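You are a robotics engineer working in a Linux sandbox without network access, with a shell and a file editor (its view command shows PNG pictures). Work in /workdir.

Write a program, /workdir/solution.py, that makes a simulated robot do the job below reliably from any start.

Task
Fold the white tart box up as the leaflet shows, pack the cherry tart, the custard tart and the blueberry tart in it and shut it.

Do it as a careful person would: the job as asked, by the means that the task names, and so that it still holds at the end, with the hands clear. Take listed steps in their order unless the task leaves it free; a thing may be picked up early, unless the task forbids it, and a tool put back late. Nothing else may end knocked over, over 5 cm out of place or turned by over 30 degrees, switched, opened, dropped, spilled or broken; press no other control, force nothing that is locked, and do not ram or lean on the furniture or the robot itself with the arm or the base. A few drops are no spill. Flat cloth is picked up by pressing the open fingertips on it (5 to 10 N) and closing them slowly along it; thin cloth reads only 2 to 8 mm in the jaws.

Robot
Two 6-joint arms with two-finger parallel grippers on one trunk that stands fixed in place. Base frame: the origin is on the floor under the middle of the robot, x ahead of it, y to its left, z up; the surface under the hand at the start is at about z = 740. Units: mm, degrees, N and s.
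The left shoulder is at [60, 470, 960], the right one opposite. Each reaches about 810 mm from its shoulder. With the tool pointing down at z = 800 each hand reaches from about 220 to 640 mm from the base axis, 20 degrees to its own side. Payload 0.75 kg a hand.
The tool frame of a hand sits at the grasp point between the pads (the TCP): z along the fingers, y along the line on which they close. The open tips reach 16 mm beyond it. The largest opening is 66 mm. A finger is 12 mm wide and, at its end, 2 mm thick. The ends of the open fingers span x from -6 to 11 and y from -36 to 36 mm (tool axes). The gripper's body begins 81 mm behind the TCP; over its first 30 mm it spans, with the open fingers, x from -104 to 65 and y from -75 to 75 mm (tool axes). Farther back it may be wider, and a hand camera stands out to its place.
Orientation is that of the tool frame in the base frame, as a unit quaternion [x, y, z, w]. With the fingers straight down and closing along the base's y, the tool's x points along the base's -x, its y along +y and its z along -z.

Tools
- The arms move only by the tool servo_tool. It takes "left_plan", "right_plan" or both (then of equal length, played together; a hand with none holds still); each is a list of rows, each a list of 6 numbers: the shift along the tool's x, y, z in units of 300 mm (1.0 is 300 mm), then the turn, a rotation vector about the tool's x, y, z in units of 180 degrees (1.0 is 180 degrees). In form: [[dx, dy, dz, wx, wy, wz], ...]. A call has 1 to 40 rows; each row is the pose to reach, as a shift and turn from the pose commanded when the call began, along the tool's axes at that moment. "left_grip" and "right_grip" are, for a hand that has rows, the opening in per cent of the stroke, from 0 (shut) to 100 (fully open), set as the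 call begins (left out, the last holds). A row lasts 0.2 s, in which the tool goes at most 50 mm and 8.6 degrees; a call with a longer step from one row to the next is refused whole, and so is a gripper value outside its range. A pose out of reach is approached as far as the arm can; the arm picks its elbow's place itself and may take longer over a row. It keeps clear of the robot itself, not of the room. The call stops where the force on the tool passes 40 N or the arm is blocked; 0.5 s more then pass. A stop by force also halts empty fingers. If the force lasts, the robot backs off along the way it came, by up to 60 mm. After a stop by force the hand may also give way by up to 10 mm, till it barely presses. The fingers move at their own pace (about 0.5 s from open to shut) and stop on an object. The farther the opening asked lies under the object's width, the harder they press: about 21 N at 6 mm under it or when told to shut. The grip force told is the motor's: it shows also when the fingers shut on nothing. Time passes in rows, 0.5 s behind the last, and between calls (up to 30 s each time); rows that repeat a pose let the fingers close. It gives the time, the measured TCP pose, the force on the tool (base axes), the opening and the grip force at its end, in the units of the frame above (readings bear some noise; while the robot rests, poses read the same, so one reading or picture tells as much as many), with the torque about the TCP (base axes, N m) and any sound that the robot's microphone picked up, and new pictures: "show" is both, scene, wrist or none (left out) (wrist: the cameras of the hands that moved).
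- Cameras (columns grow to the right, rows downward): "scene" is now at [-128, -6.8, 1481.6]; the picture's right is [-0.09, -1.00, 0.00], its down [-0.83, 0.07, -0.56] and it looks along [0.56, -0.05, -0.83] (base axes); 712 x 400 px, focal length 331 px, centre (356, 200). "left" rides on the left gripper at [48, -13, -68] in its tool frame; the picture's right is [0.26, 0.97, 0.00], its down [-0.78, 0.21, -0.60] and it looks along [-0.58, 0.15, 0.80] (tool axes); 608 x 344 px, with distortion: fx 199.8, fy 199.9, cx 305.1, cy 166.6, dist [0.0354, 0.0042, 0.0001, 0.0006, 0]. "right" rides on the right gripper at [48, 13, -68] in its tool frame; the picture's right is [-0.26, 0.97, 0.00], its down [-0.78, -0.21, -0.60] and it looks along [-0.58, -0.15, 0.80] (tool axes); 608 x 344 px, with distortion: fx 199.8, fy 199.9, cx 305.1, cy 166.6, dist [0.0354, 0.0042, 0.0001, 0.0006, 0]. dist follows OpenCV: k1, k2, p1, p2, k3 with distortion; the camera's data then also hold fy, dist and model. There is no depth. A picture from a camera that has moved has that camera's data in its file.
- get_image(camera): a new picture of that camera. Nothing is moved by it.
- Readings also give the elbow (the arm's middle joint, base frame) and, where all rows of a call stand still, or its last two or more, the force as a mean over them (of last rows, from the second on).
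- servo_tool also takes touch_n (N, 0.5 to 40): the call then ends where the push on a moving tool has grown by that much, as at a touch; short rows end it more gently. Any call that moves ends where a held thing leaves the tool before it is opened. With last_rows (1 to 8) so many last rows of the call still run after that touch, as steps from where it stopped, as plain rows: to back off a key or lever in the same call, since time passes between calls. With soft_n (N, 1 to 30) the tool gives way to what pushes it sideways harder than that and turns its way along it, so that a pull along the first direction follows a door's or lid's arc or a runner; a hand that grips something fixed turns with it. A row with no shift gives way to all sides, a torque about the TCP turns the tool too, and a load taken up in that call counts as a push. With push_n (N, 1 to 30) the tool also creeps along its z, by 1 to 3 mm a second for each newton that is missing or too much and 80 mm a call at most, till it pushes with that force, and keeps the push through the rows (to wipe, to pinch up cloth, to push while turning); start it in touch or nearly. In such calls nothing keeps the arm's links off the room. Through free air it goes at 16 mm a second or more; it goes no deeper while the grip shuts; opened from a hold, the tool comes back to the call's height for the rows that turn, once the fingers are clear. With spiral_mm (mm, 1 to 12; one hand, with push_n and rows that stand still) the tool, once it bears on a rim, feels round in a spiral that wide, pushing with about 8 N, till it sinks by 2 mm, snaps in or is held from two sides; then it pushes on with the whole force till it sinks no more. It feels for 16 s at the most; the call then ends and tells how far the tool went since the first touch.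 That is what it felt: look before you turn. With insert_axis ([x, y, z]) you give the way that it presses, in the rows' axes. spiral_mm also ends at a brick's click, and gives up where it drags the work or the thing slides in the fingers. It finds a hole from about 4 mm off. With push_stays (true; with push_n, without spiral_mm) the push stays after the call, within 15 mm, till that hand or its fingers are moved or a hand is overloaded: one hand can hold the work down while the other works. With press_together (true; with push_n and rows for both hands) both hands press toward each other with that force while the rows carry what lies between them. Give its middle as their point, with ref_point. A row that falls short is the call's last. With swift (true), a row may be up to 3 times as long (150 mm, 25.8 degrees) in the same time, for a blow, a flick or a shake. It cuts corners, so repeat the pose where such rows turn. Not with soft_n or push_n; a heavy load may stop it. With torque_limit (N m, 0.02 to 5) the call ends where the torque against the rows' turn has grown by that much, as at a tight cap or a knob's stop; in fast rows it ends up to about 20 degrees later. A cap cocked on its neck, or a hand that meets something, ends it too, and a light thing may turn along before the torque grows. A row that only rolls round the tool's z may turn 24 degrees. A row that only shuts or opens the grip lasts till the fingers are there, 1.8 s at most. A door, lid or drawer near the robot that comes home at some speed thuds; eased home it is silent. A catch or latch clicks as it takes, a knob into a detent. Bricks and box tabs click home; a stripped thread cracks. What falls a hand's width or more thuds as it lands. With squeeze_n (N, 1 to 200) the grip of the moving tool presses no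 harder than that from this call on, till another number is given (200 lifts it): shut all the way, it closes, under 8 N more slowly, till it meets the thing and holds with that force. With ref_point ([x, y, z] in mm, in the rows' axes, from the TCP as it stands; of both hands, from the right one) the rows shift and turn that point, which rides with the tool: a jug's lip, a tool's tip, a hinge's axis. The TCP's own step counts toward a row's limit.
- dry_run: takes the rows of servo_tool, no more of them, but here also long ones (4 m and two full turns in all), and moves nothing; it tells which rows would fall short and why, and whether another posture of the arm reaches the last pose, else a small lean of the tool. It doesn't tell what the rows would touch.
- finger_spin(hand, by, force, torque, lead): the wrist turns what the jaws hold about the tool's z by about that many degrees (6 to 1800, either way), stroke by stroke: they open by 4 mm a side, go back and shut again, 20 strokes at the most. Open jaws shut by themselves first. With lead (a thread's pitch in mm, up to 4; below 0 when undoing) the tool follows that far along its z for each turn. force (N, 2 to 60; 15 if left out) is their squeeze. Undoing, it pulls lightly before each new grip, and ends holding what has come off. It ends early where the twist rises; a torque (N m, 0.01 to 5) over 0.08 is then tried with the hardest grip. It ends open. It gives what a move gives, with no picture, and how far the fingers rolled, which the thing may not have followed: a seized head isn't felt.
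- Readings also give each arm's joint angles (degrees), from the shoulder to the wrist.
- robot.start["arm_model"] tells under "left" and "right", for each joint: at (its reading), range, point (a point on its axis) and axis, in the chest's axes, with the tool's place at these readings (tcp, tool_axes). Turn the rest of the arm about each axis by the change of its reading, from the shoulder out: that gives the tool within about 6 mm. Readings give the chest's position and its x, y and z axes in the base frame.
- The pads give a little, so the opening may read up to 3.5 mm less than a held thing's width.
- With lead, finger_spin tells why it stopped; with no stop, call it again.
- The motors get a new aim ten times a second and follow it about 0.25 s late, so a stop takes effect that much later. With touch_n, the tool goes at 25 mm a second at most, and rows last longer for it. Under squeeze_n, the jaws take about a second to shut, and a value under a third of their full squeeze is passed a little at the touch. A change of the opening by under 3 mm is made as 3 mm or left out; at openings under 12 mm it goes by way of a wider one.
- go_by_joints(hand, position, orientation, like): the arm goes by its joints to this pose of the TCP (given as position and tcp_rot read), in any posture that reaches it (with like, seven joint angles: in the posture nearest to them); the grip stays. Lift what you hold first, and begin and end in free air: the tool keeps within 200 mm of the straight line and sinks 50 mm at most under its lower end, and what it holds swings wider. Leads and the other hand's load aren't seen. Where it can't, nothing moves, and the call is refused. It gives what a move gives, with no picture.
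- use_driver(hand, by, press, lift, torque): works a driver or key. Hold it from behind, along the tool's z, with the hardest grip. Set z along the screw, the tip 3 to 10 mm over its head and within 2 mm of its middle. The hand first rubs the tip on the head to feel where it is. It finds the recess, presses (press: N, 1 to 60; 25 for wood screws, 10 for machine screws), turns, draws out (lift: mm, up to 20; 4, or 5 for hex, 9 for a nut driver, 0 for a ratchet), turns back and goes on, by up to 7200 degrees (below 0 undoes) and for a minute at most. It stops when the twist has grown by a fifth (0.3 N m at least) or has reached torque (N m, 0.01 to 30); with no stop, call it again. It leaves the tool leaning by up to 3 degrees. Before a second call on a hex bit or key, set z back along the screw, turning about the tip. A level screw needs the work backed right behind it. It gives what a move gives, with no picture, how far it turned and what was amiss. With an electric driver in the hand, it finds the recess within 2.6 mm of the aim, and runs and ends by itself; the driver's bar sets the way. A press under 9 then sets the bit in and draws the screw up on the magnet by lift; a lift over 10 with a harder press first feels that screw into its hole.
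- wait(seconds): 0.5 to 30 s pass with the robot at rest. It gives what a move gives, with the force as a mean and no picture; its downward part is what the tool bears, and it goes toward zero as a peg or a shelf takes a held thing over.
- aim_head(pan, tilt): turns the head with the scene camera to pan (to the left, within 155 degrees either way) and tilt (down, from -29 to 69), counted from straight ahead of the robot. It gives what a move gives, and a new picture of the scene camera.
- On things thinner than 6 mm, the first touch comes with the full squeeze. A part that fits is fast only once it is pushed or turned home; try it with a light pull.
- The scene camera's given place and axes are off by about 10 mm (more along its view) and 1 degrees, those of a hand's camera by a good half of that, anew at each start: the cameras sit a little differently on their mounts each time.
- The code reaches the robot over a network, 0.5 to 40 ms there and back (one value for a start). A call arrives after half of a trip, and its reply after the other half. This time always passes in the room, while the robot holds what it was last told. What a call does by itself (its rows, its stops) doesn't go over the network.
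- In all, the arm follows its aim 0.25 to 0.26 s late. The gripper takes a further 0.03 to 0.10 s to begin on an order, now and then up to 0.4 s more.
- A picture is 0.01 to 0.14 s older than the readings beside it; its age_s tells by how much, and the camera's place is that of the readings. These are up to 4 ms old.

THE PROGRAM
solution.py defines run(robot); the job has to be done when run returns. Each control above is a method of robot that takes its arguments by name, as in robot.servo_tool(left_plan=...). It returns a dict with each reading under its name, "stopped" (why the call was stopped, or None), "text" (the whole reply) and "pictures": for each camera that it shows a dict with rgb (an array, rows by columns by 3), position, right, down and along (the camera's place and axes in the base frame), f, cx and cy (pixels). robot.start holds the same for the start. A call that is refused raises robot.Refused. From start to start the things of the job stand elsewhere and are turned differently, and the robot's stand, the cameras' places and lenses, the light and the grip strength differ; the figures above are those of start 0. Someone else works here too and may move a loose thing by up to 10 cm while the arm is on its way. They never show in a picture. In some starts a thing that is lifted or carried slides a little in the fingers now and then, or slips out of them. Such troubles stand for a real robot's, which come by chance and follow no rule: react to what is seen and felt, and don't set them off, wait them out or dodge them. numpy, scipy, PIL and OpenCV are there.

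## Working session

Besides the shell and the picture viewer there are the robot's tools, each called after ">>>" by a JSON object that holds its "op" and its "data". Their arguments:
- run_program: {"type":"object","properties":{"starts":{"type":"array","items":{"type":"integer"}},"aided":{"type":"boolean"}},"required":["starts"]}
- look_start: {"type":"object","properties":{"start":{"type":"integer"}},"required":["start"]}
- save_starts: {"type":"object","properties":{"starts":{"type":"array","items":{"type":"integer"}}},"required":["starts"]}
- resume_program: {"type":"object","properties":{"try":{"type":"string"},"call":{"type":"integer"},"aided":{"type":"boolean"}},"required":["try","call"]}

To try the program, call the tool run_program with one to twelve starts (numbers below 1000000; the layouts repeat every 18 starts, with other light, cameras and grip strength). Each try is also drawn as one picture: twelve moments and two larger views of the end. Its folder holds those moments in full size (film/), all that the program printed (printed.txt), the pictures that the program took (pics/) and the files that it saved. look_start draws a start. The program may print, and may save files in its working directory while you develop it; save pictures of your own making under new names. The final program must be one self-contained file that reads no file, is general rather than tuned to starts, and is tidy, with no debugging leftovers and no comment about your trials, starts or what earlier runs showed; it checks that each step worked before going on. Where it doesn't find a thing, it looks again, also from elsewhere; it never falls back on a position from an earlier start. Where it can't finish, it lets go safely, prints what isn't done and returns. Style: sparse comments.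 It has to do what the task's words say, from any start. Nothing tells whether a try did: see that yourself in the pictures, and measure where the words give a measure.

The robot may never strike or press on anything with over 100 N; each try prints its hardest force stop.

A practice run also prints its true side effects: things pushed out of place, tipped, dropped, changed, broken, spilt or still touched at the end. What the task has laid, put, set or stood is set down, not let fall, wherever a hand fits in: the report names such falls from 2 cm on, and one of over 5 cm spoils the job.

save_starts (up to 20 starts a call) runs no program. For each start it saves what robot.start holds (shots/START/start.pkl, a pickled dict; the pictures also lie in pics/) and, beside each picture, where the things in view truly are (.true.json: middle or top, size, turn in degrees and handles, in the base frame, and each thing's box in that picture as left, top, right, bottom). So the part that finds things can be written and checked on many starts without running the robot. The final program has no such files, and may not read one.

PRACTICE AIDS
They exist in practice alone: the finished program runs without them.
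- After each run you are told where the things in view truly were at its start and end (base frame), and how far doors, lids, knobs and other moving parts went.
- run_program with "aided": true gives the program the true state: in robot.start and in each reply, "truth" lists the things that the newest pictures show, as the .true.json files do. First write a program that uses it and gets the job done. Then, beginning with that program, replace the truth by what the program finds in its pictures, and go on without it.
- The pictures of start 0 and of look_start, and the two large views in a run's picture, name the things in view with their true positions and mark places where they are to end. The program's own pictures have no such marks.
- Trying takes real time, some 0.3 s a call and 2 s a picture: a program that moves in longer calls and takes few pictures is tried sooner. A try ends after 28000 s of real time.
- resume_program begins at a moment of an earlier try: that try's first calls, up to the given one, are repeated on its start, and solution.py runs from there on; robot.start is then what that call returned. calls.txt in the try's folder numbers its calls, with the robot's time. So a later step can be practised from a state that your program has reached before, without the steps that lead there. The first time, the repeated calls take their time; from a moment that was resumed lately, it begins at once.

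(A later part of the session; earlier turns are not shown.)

```bash
cd /workdir && cat work/fake.py; cat /tmp/dbg106.py; head -30 runs/085_start106/printed.txt; ls runs/085_start106; cat work/mk.sh work/final.sh; cat src/dev.py
```

```text
import sys,types,io,contextlib
exec(open('work/hd.py').read())
for f in ('d_plan','e_job'): exec(compile(open('/workdir/src/%s.py'%f).read(),'/workdir/src/%s.py'%f,'exec'))
class Q(Job):
    # seed 0: exact; seeds 1..99: creep and vision noise; from 100: layout shaken too
    def __init__(s,k,seed=0):
        Mover.__init__=lambda s,r: None; Calibration.__init__=lambda *a: None
        s.arm={h:Arm(h) for h in SIGN}; s.clicks=0; super().__init__(types.SimpleNamespace(start=None)); s.robot=types.SimpleNamespace(Refused=KeyboardInterrupt)
        st,b,T=shot(k); s.box=b; s.out=[]; s.worst={}; s.what='start'; s.rng=np.random.default_rng(seed*100+k); s.seed=seed; s.n=0
        for h,a in s.arm.items(): a.goal=PARK[h]; a.width=66; a.grip_force=0; a.q=ik(h,a.goal)
        p=st['pictures']['scene']; v=View(p,told_pose(p),(15,1.5)); fit(Box(b.base),[v],np.r_[[.001]*3,b.slack()],(12,8,4,3,2))
        if PARKED.get(k): v=View(*PARKED[k],(1,1))
        d=shift(*s.noise(4,2),0); v.camera=d@v.camera; b.base=d@b.base
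        s.room.add_table(v,b); s.room.add_leaflet(v,b)
        s.true={n:np.array(T[n+' tart']['centre'][:2])+d[:2,3] for n in TARTS}
        if seed>=100:
            for _ in range(200):
                B=shift(*s.noise(30,2),0)@b.base@pose(rz(s.noise(7,1)[0])); c={n:x+s.noise(35,2) for n,x in s.true.items()}; cl=s.clearance([Box(B)]); P=np.array(list(c.values()))
                if s.gap_at(B)>-10 and s.room.support(Box(B).rims())>-5 and s.room.grid.read(cl,P).min()>35 and s.room.support(P)>35 and stretch(P).max()<690 and P[:,0].min()>260 and s.room.gap(np.c_[P,[TABLE]*3])>50 and min(norm(P-np.roll(P,1,0),axis=1))>65:
                    b.base=B; s.true=c; break
        s.out.append('[%.0f %.0f %.0f]'%(*b.base[:2,3],yaw_of(b.base))+' '.join('%s(%.0f,%.0f)'%(n[:2],*x) for n,x in s.true.items())+' |')
    def noise(s,sd,n): return s.rng.normal(0,sd*(s.seed>0),n)
    def creep(s,sd=4): s.box.base=shift(*s.noise(sd,2),0)@s.box.base@pose(rz(s.noise(.6,1)[0]))
    def wait(s,t): pass
    def shove(s,n):
        if n!='near side' or not __import__('os').environ.get('PUSH'): return
        for _ in range(int(s.rng.uniform(5,14))):
            s.box.base=s.box.base@shift(0,2,0); cl=s.clearance([s.box])
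            for k in s.true:
                if s.room.grid.read(cl,s.true[k])[0]<24: s.true[k]=s.true[k]+2*s.box.base[:2,1]; s.out.append('!'+k[:2])
    def anchor(s): pass
    def get_bearings(s): s.calibration.places=[]; s.survey(8); s.find_tarts()
    def survey(s,n): s.clear_hands(); s.calibration.places.append(s.box.base[:3,3].copy()); s.surveys+=1; s.out.append('SV')
    def view(s,n): pass
    def look(s,*a): pass
    def follow(s,b,*a): return 1,s.box
    def peek(s,*a): pass
    def note_tarts(s,v,kinds,*a):
        for k in kinds: s.tarts[k]=s.true[k].copy(); s.axes[k]=UP; s.unsure=s.unsure-{k}
    def settle(s,*a): pass
    def insist(s,*a,**k): pass
    def box_at(s,b):
        inn=[k for k in s.tarts if s.packed(k)]; super().box_at(b); s.true.update({k:s.tarts[k].copy() for k in inn})
    def carry(s,kind,hand,pick,put):
        s.n+=1; s.out.append('%s:%s(%.0f,%.0f)%d/%d'%(kind[:2],hand[0],*tf(put,PAD)[:2],*[round(deg(np.arccos(-T[2,2]))) for T in (pick,put)])); super().carry(kind,hand,pick,put); s.true[kind]=tf(put,PAD)[:2]+s.noise(2.5,2)
    def moved(s,r,t): s.box_at(r[-1]); s.creep(2); s.out.append('%s[%.0f %.0f %.0f g%.0f]'%(t,*r[-1][:2,3],yaw_of(r[-1]),min(s.gap_at(b) for b in r)+18))
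    def slide(s,r): super().slide(r); s.moved(r,'')
    def drag(s,r): super().drag(r); s.moved(r,'drag')
    def see_to(s,what,*a,**k): s.what=what; s.out.append(''.join(w[0] for w in what.split()[2:]).upper()); super().see_to(what,*a,**k)
    def lift_edge(s,h,n,q): super().lift_edge(h,n,q); s.box.angle.update({'inner':18} if n=='inner' else {n:28}); s.creep(); s.shove(n)
    def fold_over(s,h,n): super().fold_over(h,n); s.box.angle[n]=(90+s.noise(2,1)[0]) if n!='flap' else 60; s.creep(2); s.box.angle.update({e:-36. for e in CREASES if PANELS[e][0]==n}); s.shove(n)
    def twist_ear(s,h,n): super().twist_ear(h,n); s.box.angle[n]=87; s.creep(2); return True
    def lift_lid(s): super().lift_lid(); s.box.angle['back']=18; s.creep(1)
    def seat_tabs(s,t): super().seat_tabs(t); s.clicks=2; s.creep(2)
    def pack_tarts(s): s.what='pack'; s.out.append('P'); super().pack_tarts()
    def go(s,h,*path,grip=None,press=None,squeeze_n=None,**k):
        a=s.arm[h]
        if grip is not None: a.width=45 if squeeze_n==3 else grip
        if press is not None: a.press=press
        for T in divide(a.goal,path,30,10):
            q=ik(h,T)
            if q is None: raise Failed('REACH')
            P=tf(T,block_points(hand_blocks(h,a.width)))
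            for t,m in (('j',min((q-Q_MIN).min(),(Q_MAX-q).min(),q[4]-8,q[2]-20)-3),('deck',block_gap(DECK,P)-12),('leaf',s.room.gap(P)-10)):
                if m<s.worst.get((s.what,t),0): s.worst[s.what,t]=m
        a.goal=T; a.q=q
PARKED={}
def ev(a):
    t=time.time(); s=Q(*a); f=io.StringIO(); bad=''
    with contextlib.redirect_stdout(f):
        s.do()
    msgs=f.getvalue().split('\n')[:-1]; bad=''.join(m for m in msgs if 'Not done' in m); msgs=[m for m in msgs if not m.startswith(('Not done','The box is'))]; w={'%s %s'%k:round(v) for k,v in s.worst.items() if v<-2}
    return a,bad,s.n,'%d:%d t%.0f '%(*a,time.time()-t)+' '.join(s.out)[:700]+' '+bad+('\n      '+str(w) if w else '')+''.join('\n      %dx %s'%(msgs.count(m),m) for m in dict.fromkeys(msgs)),len(msgs)
if __name__=='__main__':
    import multiprocessing as mp
    # fake.py seeds layouts [-v]
    seeds=eval('[%s]'%sys.argv[1]) if len(sys.argv)>1 else [0]; ks=eval('[%s]'%sys.argv[2]) if len(sys.argv)>2 else range(18); R=[]
    for r in mp.Pool(int(__import__('os').environ.get('NP',2))).imap(ev,[(k,sd) for sd in seeds for k in ks]):
        R.append(r)
        if r[1] or r[4] or '-v' in sys.argv: print(r[3],flush=True)
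    print('failed',[r[0] for r in R if r[1]],'of',len(R),'carries',np.mean([r[2] for r in R]))
import sys,os
src=open('work/fake.py').read().split("if __name__")[0]
exec(src)
fo=Q.fold_over
def fold_over(s,h,n):
    fo(s,h,n)
    if not hasattr(s,'once'):
        s.once=1; s.box.base=flat_pose(362,347,-19)@shift(*s.noise(3,2),0); s.box.angle.update({'far side':83,'far front ear':0,'far back ear':0})
Q.fold_over=fold_over
bp=Q.better_place; cnt=[0]
def better_place(s,rooms,bench):
    g=bp(s,rooms,bench)
    if cnt[0]<6:
        cnt[0]+=1
        sys.stderr.write('at %s here %.0f goal %s stuck %s tarts %s\n'%(say(s.box)[:30],s.room_at(s.box.base,rooms),None if g is None else (g[:2,3],round(yaw_of(g)),round(s.room_at(g,rooms))),s.stuck,{k[:2]:v.round() for k,v in s.tarts.items()}))
    return g
Q.better_place=better_place
for sd in (0,1,2): cnt[0]=0; print(ev((16,sd))[3][:420])
set the custard tart aside: a hand finds no room for its work
make room: the tarts are in the way
set the custard tart aside: a hand finds no room for its work
make room: the tarts are in the way
set the custard tart aside: a hand finds no room for its work
make room: the tarts are in the way
set the custard tart aside: a hand finds no room for its work
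make room: the tarts are in the way
set the custard tart aside: a hand finds no room for its work
make room: the tarts are in the way
set the custard tart aside: a hand finds no room for its work
make room: the tarts are in the way
set the custard tart aside: a hand finds no room for its work
make room: the tarts are in the way
fold the far side: no room can be made for the next step
set the custard tart aside: a hand finds no room for its work
make room: the tarts are in the way
set the custard tart aside: a hand finds no room for its work
make room: the tarts are in the way
set the custard tart aside: a hand finds no room for its work
make room: the tarts are in the way
set the custard tart aside: a hand finds no room for its work
make room: the tarts are in the way
set the custard tart aside: a hand finds no room for its work
make room: the tarts are in the way
set the custard tart aside: a hand finds no room for its work
make room: the tarts are in the way
set the custard tart aside: a hand finds no room for its work
make room: the tarts are in the way
fold the far side: no room can be made for the next step
calls.txt
film
film.png
pics
printed.txt
solution.py
# mk.sh [try call]...
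cd /workdir; cat src/a_base.py src/b_box.py src/c_see.py src/d_plan.py src/e_job.py src/dev.py src/x1.py src/s.py > solution.py
python3 - "$@" >> solution.py <<'P'
import pickle,base64,sys,numpy as np
a=sys.argv[1:]
def sig(r): return [float(x) for x in (r['left_position']+r['right_position'] if 'left_position' in r else list(list(r['pictures'].values())[0]['rgb'][::7,::7].mean((0,1)))*2)]
for t,c in zip(a[::2],a[1::2]):
    c,m=(c.split(':')*2)[:2]
    L=pickle.load(open('runs/%s/log.pkl'%t,'rb')); M=pickle.load(open('runs/%s/marks.pkl'%t,'rb')); off=M.get('off',0)
    print('STATES.append((%r,%s,%r,%r))'%(base64.b64encode(M[int(m)]),c,sig(L[int(c)-off]),t))
P
python3 -m py_compile solution.py
cd /workdir; cat src/a_base.py src/b_box.py src/c_see.py src/d_plan.py src/e_job.py src/f_run.py > solution.py; python3 -m py_compile solution.py


# ======== development hooks
import pickle, time
np.set_printoptions(precision=1, suppress=True, linewidth=220)
CAL8={'left':[0.92,1.39,-0.8,-3.39,0.55,-0.51, 0,-0.07,-0.03,0.22,0.05,0.32, -2.41,0.33,0.6,-0.31,0.16,0.21],
      'right':[-1.31,1.1,-1.33,2.53,1.46,-1.46, 0,-0.06,0.19,-0.44,0.33,0.22, -3.43,4.5,3.38,0.02,-0.72,-0.36]}
TRUE={'front':'front wall','top':'wall top','inner':'inner wall','back':'back wall','lid':'lid','flap':'lid flap'}
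for n_,t_ in (('near','left'),('far','right')):
    TRUE.update({n_+' side':t_+' side',n_+' wing':t_+' lid wing',n_+' front ear':t_+' front ear',n_+' back ear':t_+' back ear'})
def short(n): return ''.join(w[0] for w in n.split()) if ' ' in n else n[:3]
def true_box(things,box):
    th={t['name']:t for t in things}; src=[];dst=[]
    for n,t in TRUE.items():
        t=th.get('white tart box '+t)
        if t: box.angle[n]=t['now']
    if box.angle['top']>60 and box.angle['front']==0: box.angle['front']=90.
    b0=box.base; box.base=np.eye(4); F=box.frames(); box.base=b0
    for n in ('front','back','near side','far side','top','inner','lid','flap'):
        t=th.get('white tart box '+TRUE[n])
        if t and PANELS[n][0]=='base':
            src.append(tf(F[n],PANELS[n][1][:3,3])[:2]); dst.append(t['pivot'][:2])
    if 'white tart box' in th: src.append([0,0]); dst.append(th['white tart box']['centre'][:2])
    if len(src)>1:
        s=np.array(src,float)@[1,1j]; d=np.array(dst,float)@[1,1j]; a=np.angle(((d-d.mean())*np.conj(s-s.mean())).sum()); c=d.mean()-s.mean()*np.exp(1j*a)
        box.base=flat_pose(c.real,c.imag,deg(a))
    return th
def say(box): return '(%.1f %.1f %.1f) '%(*box.base[:2,3],yaw_of(box.base))+' '.join('%s=%.0f'%(short(n),a) for n,a in box.angle.items() if abs(a)>.6)
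class Spy:
    """wraps the robot: logs all replies"""
    def __init__(s,robot): s.r=robot; s.start=robot.start; s.log=[dict(robot.start)]; s.Refused=robot.Refused; s.job=None
    def __getattr__(s,name):
        def call(**kw):
            r=getattr(s.r,name)(**kw); e=dict(r); e['call']=name; s.log.append(e)
            if s.job: e['cal']={h:a.cal.copy() for h,a in s.job.arm.items()}; e['goal']={h:a.goal for h,a in s.job.arm.items()}
            n=[l[:170] for l in r.get('text','').split('\n') if not l.startswith(('stops so','clock','left_','right_','chest','head','left joints','right joints','scene','left cam','right cam'))]
            if n and name!='get_image' or r.get('stopped') or r.get('sound'): print('  NOTE',len(s.log)-1,*[l.split('; the comm')[0].split('(the read')[0] for l in n])
            return r
        return call
    def save(s): pickle.dump(s.log,open('log.pkl','wb'))
```

```bash
cd /workdir && cat src/x1.py src/s.py; echo ------; cat src/d_plan.py
```

```text
import base64, zlib
STATE=None; STATES=[]
class Dev(Job):
    mend=False; depth=0
    def n(s): return len(s.robot.log)-1
    def truth(s,things=None):
        b=Box(s.box.base,s.last if hasattr(s,'last') else ()); th=true_box(things or s.robot.get_image(camera='scene')['truth'],b); s.last=dict(b.angle); return b,th
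    def sight(s,name):
        n=len(s.calibration.sights); super().sight(name); s.robot.log[-1]['tag']='sight'
        if len(s.calibration.sights)==n: print('  sight rejected',name,s.n())
    def view(s,name,slack=None):
        v=super().view(name,slack); e=s.robot.log[-1]; e['camera']=v.camera
        if s.box: e['box']=(s.box.base,dict(s.box.angle))
        if name=='scene': s.scene_i=s.n()
        return v
    def follow(s,start,views,guesses):
        r=super().follow(start,views,guesses); s.share=r[0]; s.robot.log[s.scene_i]['guesses']=[[dict(x) for x in g] for g in guesses]; return r
    def look(s,*g):
        v=super().look(*g); e=s.robot.log[s.scene_i]; e['tag']='look'; e['views']=len(v)
        if not e.get('truth'):
            if g: print('#',s.scene_i,say(s.box))
            return v
        b,th=s.truth(e['truth']); D=inv(b.base)@s.box.base; d=np.r_[s.box.base[:2,3]-b.base[:2,3],yaw_of(D)]; e['true']=(b.base,dict(b.angle))
        bad={n:s.box.angle[n] for n in CREASES if abs(s.box.angle[n]-b.angle[n])>4 and 'white tart box '+TRUE[n] in th}
        jump=not hasattr(s,'d0') or abs(d-s.d0).max()>1.5; s.d0=d
        if g or bad or jump or s.share<.55: print('#',s.scene_i,'(%.0f %.0f %.0f)'%(*b.base[:2,3],yaw_of(b.base)),*['%s=%.0f'%(short(n),b.angle[n]) for n in CREASES if any(n in x[0] for x in g)],'err',d,'sh%.2f'%s.share,*['SAW %s=%.0f/%.0f'%(short(n),a,b.angle[n]) for n,a in bad.items()])
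        if s.mend: s.box.angle.update({n:b.angle[n] for n,a in bad.items() if abs(a-b.angle[n])>8})
        return v
    def peek(s,tag):
        if not s.robot.start.get('truth'): return
        b,th=s.truth(); s.robot.log[-1]['tag']=tag; D=inv(s.box.base)@b.base; R=b.base[:3,:3].T
        print('   ',s.n(),tag,'d(%.0f %.0f %.1f)'%(*D[:2,3],yaw_of(D)),*['%s=%.0f'%(short(n),a) for n,a in b.angle.items() if abs(a-s.box.angle[n])>1.5],*['%s F%s m%s w%.0f/%.0f'%(h[0],(R@a.force).round(),(R@s.miss(h)).round(),a.width,a.grip_force) for h,a in s.arm.items() if not s.parked(h)])
    def find_tarts(s):
        super().find_tarts(); e=s.robot.log[s.scene_i]
        if e.get('truth'):
            T={t['name']:t for t in e['truth']}; d={k[:2]:(c-T[k+' tart']['centre'][:2]).round() for k,c in s.tarts.items() if k+' tart' in T}
            if max(norm(x) for x in d.values())>5: print('  tarts off',s.n(),d)
    def carry(s,kind,hand,pick,put):
        print('  carry',s.n(),kind,hand,tf(pick,PAD)[:2].round(),'->',tf(put,PAD)[:2].round(),'slants',[round(deg(np.arccos(-T[2,2]))) for T in (pick,put)]); super().carry(kind,hand,pick,put)
    def set_down(s,hand,T,above=24):
        if not 40<s.arm[hand].width<48: print('    w',s.arm[hand].width)
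        super().set_down(hand,T,above)
    def slide(s,r): print('  slide',s.n(),'to (%.0f %.0f %.0f)'%(*r[-1][:2,3],yaw_of(r[-1]))); super().slide(r)
    def drag(s,r): print('  drag',s.n(),'to (%.0f %.0f %.0f)'%(*r[-1][:2,3],yaw_of(r[-1]))); super().drag(r)
    def survey(s,n):
        if STATE and (s.box.angle['near side']>3 or len(s.calibration.places)>2): return
        print('  survey',s.n(),say(s.box)); super().survey(n)
    def get_bearings(s):
        if not STATE: super().get_bearings()
    def bring(s,*a):
        if not (STATE and not s.depth): super().bring(*a)
    def see_to(s,what,done,*a,**k):
        if done(): return
        s.mark(what); s.depth+=1
        try: super().see_to(what,done,*a,**k)
        finally: s.depth-=1
    def pack_tarts(s): s.mark('pack'); super().pack_tarts()
    def tuck_flap(s,t): s.peek('tipped'); super().tuck_flap(t); s.peek('tucked')
    def mark(s,what):
        n=s.n()+(STATE[1] if STATE else 0); print('==',n,what,'t%.0f'%(time.time()-s.t0))
        c=s.calibration
        s.marks[n]=zlib.compress(pickle.dumps(dict(arm={h:dict(a.__dict__) for h,a in s.arm.items()},cal=(c.head,c.mounts,c.places,c.sights),box=(s.box.base,dict(s.box.angle)),
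            room=(s.room.outline,np.float16(s.room.edge),np.float16(s.room.obstacle)),tarts=dict(s.tarts),more=dict(axes=dict(s.axes),unsure=set(s.unsure),clicks=s.clicks),lean=s.room.lean)))
    def restore(s,blob):
        d=pickle.loads(zlib.decompress(base64.b64decode(blob))); c=s.calibration
        for h in SIGN: s.arm[h].__dict__.update(d['arm'][h])
        c.head,c.mounts,c.places,c.sights=d['cal']; s.box=Box(*d['box']); s.tarts=d['tarts']; s.last=dict(s.box.angle)
        s.room.outline=d['room'][0]; s.room.edge,s.room.obstacle=map(np.float32,d['room'][1:]); s.room.lean=d.get('lean',np.array([.3,0,0]))
        s.__dict__.update(d.get('more',dict(axes={k:UP for k in TARTS},unsure=set(),clicks=2)))
def run(robot):
    global STATE
    r=Spy(robot); st=r.start
    if STATES:
        sg=list(st['left_position'])+list(st['right_position']) if 'left_position' in st else list(list(st['pictures'].values())[0]['rgb'][::7,::7].mean((0,1)))*2
        STATE=min(STATES,key=lambda x:norm(np.subtract(x[2],sg))); print('state',STATE[3],STATE[1])
    if STATE: Calibration.__init__=lambda s,arms,start: setattr(s,'arms',arms)
    if 'left_position' not in r.start: Arm.read0,Arm.read=Arm.read,lambda s,x: s.read0(x) if 'left_position' in x else None
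    j=Dev(r); r.job=j; j.t0=time.time(); j.marks={'off':STATE[1] if STATE else 0}
    if STATE: j.restore(STATE[0])
    try: script(j)
    except Failed as e: print('FAILED',e)
    finally: r.save(); pickle.dump(j.marks,open('marks.pkl','wb')); print('calls',j.n(),'real',round(time.time()-j.t0))
def script(s): s.do()
------


# ---------------------------------------------------------------- moving about

OPEN = 66.
PARK = {hand: place(DOWN, [300, -440 * SIGN[hand], 950]) for hand in SIGN}
ASIDE = {'left': place(rz(50) @ DOWN, [210, 650, 1030]), 'right': PARK['right']}


def best(choices, rate):
    """The first choice with room enough, else the roomiest, and its room."""
    found = None, -np.inf
    for choice in choices:
        room = rate(choice)
        if room > found[1]:
            found = choice, room
        if room >= 0:
            break
    return found


def need(found):
    choice, room = found
    if room < -27:
        raise NoRoom('a hand finds no room for its work')
    return choice


class Planner(Mover):
    def __init__(self, robot):
        super().__init__(robot)
        self.box, self.room, self.tarts = None, Room(), {}
        self.alone = False

    def things(self, but):
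        """Points on what stands about and is not to be touched."""
        P = [CRUST + [*centre, TABLE + 11] for kind, centre in self.tarts.items() if not (kind in but or self.alone)]
        P = np.vstack(P + [[[0, 0, 1e4]]] + ([self.box.rims(but)] if self.box else []))
        return P[P[:, 2] > TABLE + 8]

    def ease(self, hand, path, width=OPEN, touching=()):
        """How much room the tightest pose of a path leaves; under 0 it is too tight."""
        joints = [ik(hand, T) for T in path]
        if any(q is None for q in joints) or abs(np.diff(joints + joints[-1:], axis=0)).max() > 150:
            return -999
        limit = min(min((q - Q_MIN).min(), (Q_MAX - q).min(), q[4] - 8, q[2] - 20) for q in joints)
        if limit < 1:
            return limit - 100
        other = self.arm[OTHER[hand]]
        own, theirs = hand_blocks(hand, width), hand_blocks(other.hand, other.width)
        points, their_points = block_points(own), tf(other.goal, block_points(theirs))
        their_arm, things = forearm(other.hand, other.goal), self.things(touching)
        room = [4 * (limit - 7)]
        for T in path:
            back, there = inv(T), tf(T, points)
            room += [block_gap(DECK, there) - 25, norm((there - shoulder(hand))[:, :2], axis=1).min() - 95,
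                     tf(T, block_points(own[:4]))[:, 2].min() - TABLE - 5,
                     2 * (block_gap(own, tf(back, things)) - 8), self.room.gap(there) - 20]
            if apart(T, other.goal)[0] < 500 and not self.alone:
                room += [block_gap(own, tf(back, their_points)) - 30, block_gap(own, tf(back, their_arm)) - 65,
                         block_gap(theirs, tf(inv(other.goal), there)) - 30,
                         block_gap(theirs, tf(inv(other.goal), forearm(hand, T))) - 65]
        return min(room)

    def swing(self, hand, T, **options):
        """Go to T through free air, by way of the hand's own side or from higher up if need be."""
        start = self.arm[hand].goal
        home = tf(PARK[hand], TIP)

        def leg(A, B):
            a, b = ik(hand, A), ik(hand, B)
            if a is None or b is None:
                return [B]
            n = int(max(abs(b - a).max() / 7, apart(A, B)[0] / 40)) + 1
            return [place(fk(hand, q)[:3, :3], p) for q, p in
                    zip(np.linspace(a, b, n + 1)[1:], np.linspace(tf(A, TIP), tf(B, TIP), n + 1)[1:])]

        def drawn_back(A, share, up):
            p, q = tf(A, TIP), ik(hand, A)
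            p = p + (home - p) * share + [0, 0, up]
            turn = bearing(p - shoulder(hand)) - SIGN[hand] * q[0]
            return place(rz(turn) @ A[:3, :3], p)

        if ik(hand, T) is None:
            raise Failed('a pose is out of reach')
        routes = [[]] + [[drawn_back(start, s, up), drawn_back(T, s, up)]
                         for s, up in ((.2, 0), (.25, 20), (0, 70), (.5, 30), (1, 0), (.3, 130))]
        paths = [sum((leg(A, B) for A, B in zip([start] + route, route + [T])), []) for route in routes]
        ends = min(0, self.ease(hand, [start]), self.ease(hand, [T]))
        path = need(best(paths, lambda path: self.ease(hand, path[:-1] or path) - max(ends, -40)))
        self.go(hand, *path, step=45, turn=8, **options)

    def parked(self, hand):
        return apart(self.arm[hand].goal, PARK[hand])[0] < 5

    def park(self, hand):
        if not self.parked(hand):
            self.rise(hand, 100)
            self.swing(hand, PARK[hand], grip=OPEN, squeeze_n=200)

    def hover(self, hand, T, height=100, **options):
        self.rise(hand, height, carrying=options.get('carrying', False))
        self.swing(hand, shift(0, 0, TABLE + height - tf(T, TIP)[2]) @ T, **options)

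    def retreat(self, hand):
        """Let go of whatever the hand presses or holds, back it out and park it."""
        arm = self.arm[hand]
        if arm.press:
            self.go(hand, shift(0, 0, 4) @ arm.goal, press=0, rows=3)
        if arm.grip_force > 2 and arm.width > .8:
            self.go(hand, arm.goal, grip=arm.width + 16, squeeze_n=200, hold=2, free=False)
        if not self.parked(hand) and block_gap(hand_blocks(hand, arm.width), tf(inv(arm.goal), self.things(()))) < 30:
            backs = [arm.goal @ shift(0, 0, -far) for far in (60 + 60 * norm(arm.goal[:2, 2]), 50, 25, 0)]
            self.go(hand, best(backs, lambda T: joint_margin(hand, T) - 1)[0])
        self.park(hand)

    def clear_hands(self):
        for attempt in range(3):
            try:
                for hand in sorted(SIGN, key=lambda hand: self.arm[hand].press):
                    self.retreat(hand)
                return
            except Stopped as trouble:
                print('clear the hands: %s' % trouble)
        raise Failed('the hands do not come clear')


# ---------------------------------------------------------------- looking

class Looker(Planner):
    def __init__(self, robot):
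        super().__init__(robot)
        self.calibration = Calibration(self.arm, robot.start)
        self.axes, self.unsure, self.surveys = {}, set(TARTS), 0

    def view(self, name, slack=None):
        picture = self.robot.get_image(camera=name)['pictures'][name]
        camera = self.calibration.camera(name, self.calibration.joints(name, picture))
        return View(picture, camera, slack or ((.5, .04) if name == 'scene' else (.5, .15)))

    def find_blank(self):
        """Find the flat box, with the hands out of the way; gives the view that shows it."""
        for hand in SIGN:
            self.swing(hand, ASIDE[hand], grip=OPEN)
        for pan in (0, 25, -25):
            self.robot.aim_head(pan=pan, tilt=56)
            view, box = self.view('scene', (10, 1)), Box(flat_pose(420, 80, 0))
            box.base = search(box, view, 400, range(0, 360, 5))
            if fit(box, [view], np.r_[30, 30, 10, box.slack()], (8, 6, 4, 3, 2, 2))[1] > .5:
                self.box = box
                return view
        raise Failed('the flat box is not found')

    def map_room(self, view, box):
        view.camera = self.calibration.camera('scene', told_pose(view.lens))
        box.base = search(box, view, 60, range(-6, 7, 2))
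        self.room = Room()
        self.room.add_table(view, box)
        self.room.add_leaflet(view, box)

    def get_bearings(self):
        self.anchor()
        for arm in self.arm.values():
            arm.goal = arm.pose
        view = self.find_blank()
        blank = Box(self.box.base)
        self.map_room(view, blank)
        self.survey(8)
        self.map_room(view, blank)
        self.find_tarts()

    def sight(self, name):
        """Add a picture of the box to the calibration, if the box is plain in it."""
        view, box = self.view(name, (15, 3)), Box(self.box.base, self.box.angle)
        view.camera = box.base @ inv(search(box, view, 70, range(-12, 13, 3))) @ view.camera
        told, share = fit(box, [view], np.r_[[.001] * 3, box.slack()], (16, 12, 8, 4, 3, 2, 2)[2 * (name == 'scene'):])
        if share > .5:
            self.calibration.add(name, view, box, told)

    def viewpoints(self, hand, count, targets=None):
        """Poses that show some points, or the box, to a hand's camera from postures as unlike as can be."""
        if targets is None:
            targets = [P for P in tf(self.box.base, [[70, 0, 0], [-50, 0, 0], [-170, 0, 0]]) if P[0] > 290]
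        leans = [(0, 0)] + [(lean, way) for lean in (22, 42) for way in range(0, 360, 60)]
        poses = [place(rz(way) @ ry(lean) @ rz(spin - way) @ DOWN, target, [-20, 0, distance])
                 for target in targets for lean, way in leans for spin in range(0, 360, 45) for distance in (140, 240)]
        poses = [T for T in poses
                 if joint_margin(hand, T) > 10 and (abs(ik(hand, T)[3:] - [0, 75, 0]) < [70, 50, 140]).all()]
        postures = np.reshape([ik(hand, T) for T in poses], (-1, 6)) * [2, 2, 2, 1.5, 2, 1]
        chosen, unlike = [], norm(postures - postures.sum(0) / max(1, len(poses)), axis=1) + 500
        while len(chosen) < count and unlike.max(initial=0) > 0:
            i = unlike.argmax()
            unlike[i] = 0
            if self.ease(hand, [poses[i], shift(0, 0, -30) @ poses[i]]) >= 0:
                chosen.append(poses[i])
                unlike = np.minimum(unlike, norm(postures - postures[i], axis=1))
        return sorted(chosen, key=lambda T: ik(hand, T)[5])

    def tour(self, hand, count, targets=None):
        """Lead a hand round its viewpoints, leaving out those that it can't get to."""
        for T in self.viewpoints(hand, count, targets):
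            try:
                self.swing(hand, T, grip=OPEN)
            except Failed:
                continue
            yield

    def survey(self, count):
        """Calibrate both arms and the head on the box where it lies."""
        calibration = self.calibration
        self.clear_hands()
        for hand in SIGN:
            for _ in range(3):
                before = len(calibration.sights)
                calibration.places.append([*self.box.base[:2, 3], yaw_of(self.box.base)])
                self.sight('scene')
                calibration.solve()
                start = self.box.base = flat_pose(*calibration.places[-1])
                for _ in self.tour(hand, count):
                    self.sight(hand)
                self.park(hand)
                self.look()
                if apart(start, self.box.base, (0, 0, 0))[0] < 15 and len(calibration.sights) > before + 3:
                    break
                del calibration.sights[before:], calibration.places[-1]
            else:
                raise Failed('the %s camera does not make out the box' % hand)
            calibration.solve()
            self.box.base = flat_pose(*calibration.places[-1])
        for hand, arm in self.arm.items():
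            arm.goal = arm.pose
            self.go(hand, PARK[hand])
        self.room.add_table(self.look()[0], self.box)
        self.surveys += 1

    def follow(self, start, views, guesses):
        box, cameras = Box(start, self.box.angle), [view.camera for view in views]
        fit(box, views, np.r_[10, 10, 3, box.slack() / 20], (5, 3))
        for some in guesses:
            scan(box, views, some)
        loose = [any(name in some[0] for some in guesses) for name in CREASES]
        share = fit(box, views, np.r_[10, 10, 3, np.where(loose, 5, box.slack())], (3, 2, 2))[1]
        for view, camera in zip(views, cameras):
            view.camera = camera
        return share, box

    def packed(self, kind):
        """Whether a tart stands in the box, by itself and where the wings and the flap come down clear of it."""
        x, y, _ = tf(inv(self.box.base), [*self.tarts[kind], TABLE])
        free = all(norm(self.tarts[kind] - centre) > 45 for other, centre in self.tarts.items() if other != kind)
        standing = kind not in self.unsure and self.axes[kind][2] > .9
        return self.box.angle['back'] > 25 and standing and free and -62 < x < 49 and abs(y) < 50

    def box_at(self, base):
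        """Take a new place of the box; what is packed in it goes along."""
        move = base @ inv(self.box.base)
        self.tarts.update({kind: tf(move, [*self.tarts[kind], TABLE])[:2] for kind in filter(self.packed, self.tarts)})
        self.box.base = base

    def look(self, *guesses):
        """Bring the model of the box up to date. Each argument lists the states that some creases may be in."""
        for attempt in range(3):
            near = [hand for hand, arm in self.arm.items() if not (self.parked(hand) or arm.press)]
            views = [self.view(name) for name in ['scene'] + near]
            found = [self.follow(self.box.base, views, guesses)]
            if found[0][0] < .55:
                found.append(self.follow(search(self.box, views[0], 150, range(-40, 41, 4)), views, guesses))
            share, box = max(found, key=lambda fitted: fitted[0])
            if share > .4:
                self.box.angle = box.angle
                self.box_at(box.base)
                return views
            self.clear_hands()
            for T in self.viewpoints('right', attempt):
                self.swing('right', T)
        raise Failed('the box is lost from sight')

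    def approach(self, hand, T, height=100, **options):
        """Hover over a pose in the box's frame and look again; gives that pose in the room."""
        start = self.box.base
        self.hover(hand, start @ T, height, squeeze_n=200, **options)
        above = self.arm[hand].goal
        self.look()
        if apart(start @ T, self.box.base @ T)[0] > 10 or self.arm[hand].goal is not above:
            raise Failed('the box has moved')
        return self.box.base @ T

    def note_tarts(self, camera, kinds, grid=Grid((500, 0), 540, 2.5)):
        """Take the places of some tarts from a picture. One that has fallen over shows no filling, so it is told
        by being the one that is missed, and only from nearby."""
        def allowed(spot):
            return (self.room.support(spot) > -45 and self.room.gap([*spot, TABLE]) > 0
                    and all(norm(spot - centre) > 30 for kind, centre in self.tarts.items() if kind not in kinds))

        found, fallen = {}, []
        for clear, tart, colour in find_tarts(self.view(camera), grid, allowed):
            if upright(tart) and clear > .2:
                found.setdefault(kind_of(colour), tart)
            elif clear > .3 and camera != 'scene':
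                fallen.append(tart)
        for kind in self.unsure & set(self.tarts) - set(found):
            found.update((kind, tart) for tart in fallen[::-1] if norm(tart[:2, 3] - self.tarts[kind]) < 250)
        for kind in set(kinds) & set(found):
            if kind in self.unsure or norm(found[kind][:2, 3] - self.tarts[kind]) > 12:
                self.tarts[kind], self.axes[kind] = found[kind][:2, 3], found[kind][:3, 2]
                self.unsure = self.unsure - {kind}

    def check_tart(self, hand, kind):
        """Look at a tart from the hand that is above it."""
        self.unsure.add(kind)
        self.note_tarts(hand, [kind], Grid(self.tarts[kind], 140, 2))

    def find_tarts(self):
        """Look where the tarts are, and search from nearer for those whose place is in doubt."""
        self.clear_hands()
        self.note_tarts('scene', TARTS)
        last = [[*self.tarts[kind], TABLE] for kind in self.unsure if kind in self.tarts]
        anywhere = [[x, y, TABLE] for x in (350, 550) for y in (-300, 0, 300)]
        for (count, targets), hand in product(((2, last), (6, anywhere)), SIGN):
            if self.unsure:
                for _ in self.tour(hand, count, targets):
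                    self.note_tarts(hand, self.unsure)
                    if not self.unsure:
                        break
                self.park(hand)
        if self.unsure:
            raise Failed('the %s tart is not found' % ' and the '.join(self.unsure))
```

View /workdir/runs/085_start106/film.png

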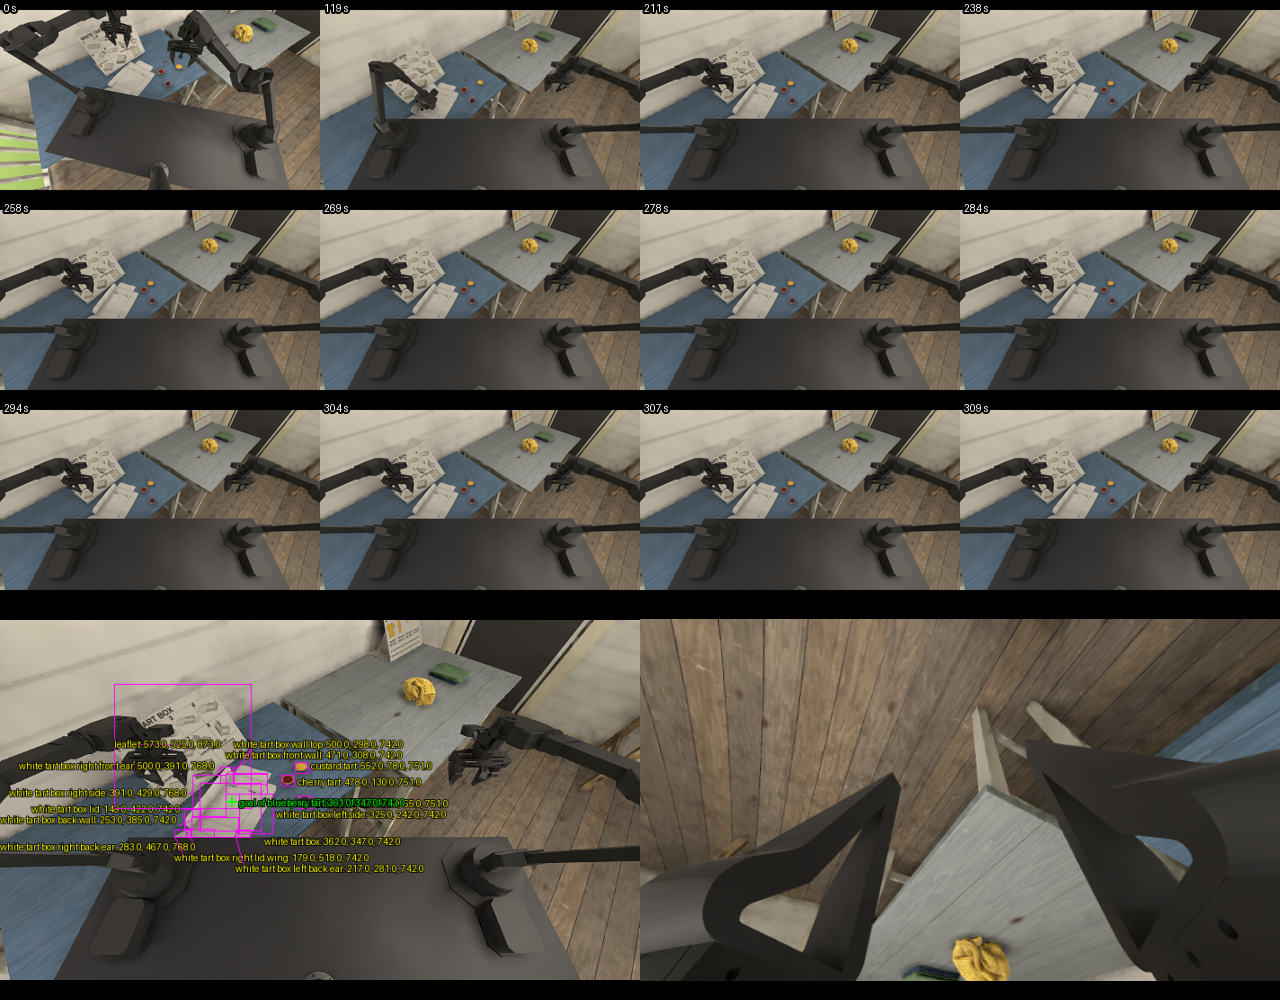

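```bash
cd /workdir && ls runs/085_start106/pics | grep png | sed -n 1,200p | tr '\n' ' ' | cut -c1-1800; echo; sed -n 125,165p runs/085_start106/calls.txt | cut -c1-150; cat work/mont.py; cat work/hd.py
```

```text
000_left.png 000_right.png 000_scene.png 006_scene.png 007_scene.png 010_scene.png 013_left.png 015_left.png 018_left.png 021_left.png 023_left.png 026_left.png 028_left.png 031_left.png 035_scene.png 036_scene.png 039_right.png 041_right.png 043_right.png 046_right.png 048_right.png 051_right.png 053_right.png 057_scene.png 060_scene.png 061_scene.png 064_scene.png 065_left.png 095_scene.png 096_left.png 099_scene.png 100_left.png 123_scene.png 124_left.png 130_left.png 135_left.png 149_left.png 152_scene.png 153_scene.png 154_scene.png 155_scene.png 156_scene.png 157_scene.png 158_scene.png 159_scene.png 160_scene.png 161_scene.png 162_scene.png 163_scene.png 164_scene.png 165_scene.png 166_scene.png 167_scene.png 168_scene.png 169_scene.png 170_scene.png 171_scene.png 172_scene.png 173_scene.png 174_scene.png 175_scene.png 176_scene.png 177_scene.png 178_scene.png 179_scene.png 180_scene.png 181_scene.png 182_scene.png 183_scene.png 184_scene.png 185_scene.png 186_scene.png 187_scene.png 188_scene.png 189_scene.png 190_scene.png 191_scene.png 192_scene.png 193_scene.png 194_scene.png 195_scene.png 196_scene.png 197_scene.png 198_scene.png 199_scene.png 200_scene.png 201_scene.png 202_scene.png 203_scene.png 204_scene.png 205_scene.png 206_scene.png 207_scene.png 208_scene.png 209_scene.png 210_scene.png 211_scene.png 212_scene.png 213_scene.png 214_scene.png 215_scene.png 216_scene.png 

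125 199.1 s servo_tool
126 199.1 s get_image
127 200.3 s servo_tool
128 203.7 s servo_tool
129 203.7 s get_image
130 205.7 s get_image
131 207.5 s get_image
132 209.4 s get_image
133 211.3 s get_image
134 213.2 s get_image
135 215.0 s get_image
136 216.8 s get_image
137 216.9 s get_image
138 219.2 s get_image
139 221.0 s get_image
140 223.0 s get_image
141 225.0 s get_image
142 227.1 s get_image
143 229.0 s get_image
144 230.8 s get_image
145 230.9 s get_image
146 233.1 s get_image
147 234.9 s get_image
148 236.7 s get_image
149 238.5 s get_image
150 240.3 s get_image
151 242.2 s get_image
152 244.0 s get_image
153 244.1 s get_image
154 246.3 s get_image
155 248.1 s get_image
156 250.1 s get_image
157 252.0 s get_image
158 254.0 s get_image
159 255.8 s get_image
160 257.7 s get_image
161 257.8 s get_image
162 260.0 s get_image
163 261.8 s get_image
164 263.6 s get_image
165 265.4 s get_image
import sys, cv2, numpy as np
d, out = sys.argv[1], sys.argv[2]
names = sys.argv[3:]
ims=[]
for n in names:
    im = cv2.imread('runs/%s/pics/%s.png'%(d,n))
    if 'scene' in n:
        im = im[60:340,130:626]
    im = cv2.resize(im,(500,283))
    cv2.putText(im,n,(5,18),0,.6,(0,255,255),2)
    ims.append(im)
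while len(ims)%3: ims.append(np.zeros_like(ims[0]))
cv2.imwrite(out,np.vstack([np.hstack(ims[i:i+3]) for i in range(0,len(ims),3)]))
import pickle,json,glob,sys,time
for f in ('a_base','b_box','c_see','dev'): exec(compile(open('/workdir/src/%s.py'%f).read(),f,'exec'))
def draw(view,box,crop=None,sc=3,reach=2):
    im=view.lens['rgb'][:,:,::-1].copy(); e=Edges(view,box,reach); off,w=e.nearest(); u=view.project(e.points)
    if crop is None:
        a=np.clip(u.min(0)-15,0,None).astype(int); b=(u.max(0)+15).astype(int); crop=(a[0],a[1],b[0],b[1])
    im=cv2.resize(im[crop[1]:crop[3],crop[0]:crop[2]],None,fx=sc,fy=sc,interpolation=cv2.INTER_CUBIC)
    for p,o,ww,ol in zip(u,off,w,e.outline):
        cv2.circle(im,tuple(np.int32(((p-crop[:2]+.5)*sc-.5)*16)),16,((0,160,0) if ol else (255,0,255)) if ww>0 and abs(o)<1 else (0,0,255),-1,cv2.LINE_AA,4)
    return im
def sheet(ims,n,name='work/a.png'):
    h=max(i.shape[0] for i in ims); w=max(i.shape[1] for i in ims)
    ims=[cv2.copyMakeBorder(i,0,h-i.shape[0],0,w-i.shape[1],0) for i in ims]; ims+=[ims[0]*0]*(-len(ims)%n)
    cv2.imwrite(name,np.vstack([np.hstack(ims[j:j+n]) for j in range(0,len(ims),n)]))
def shot(k):
    st=pickle.load(open(f'shots/{k}/start.pkl','rb'))
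    th=[t for f in glob.glob(f'shots/{k}/pics/*.true.json') for t in json.load(open(f))['things']]
    b=Box(np.eye(4)); T=true_box(th,b); return st,b,T
```

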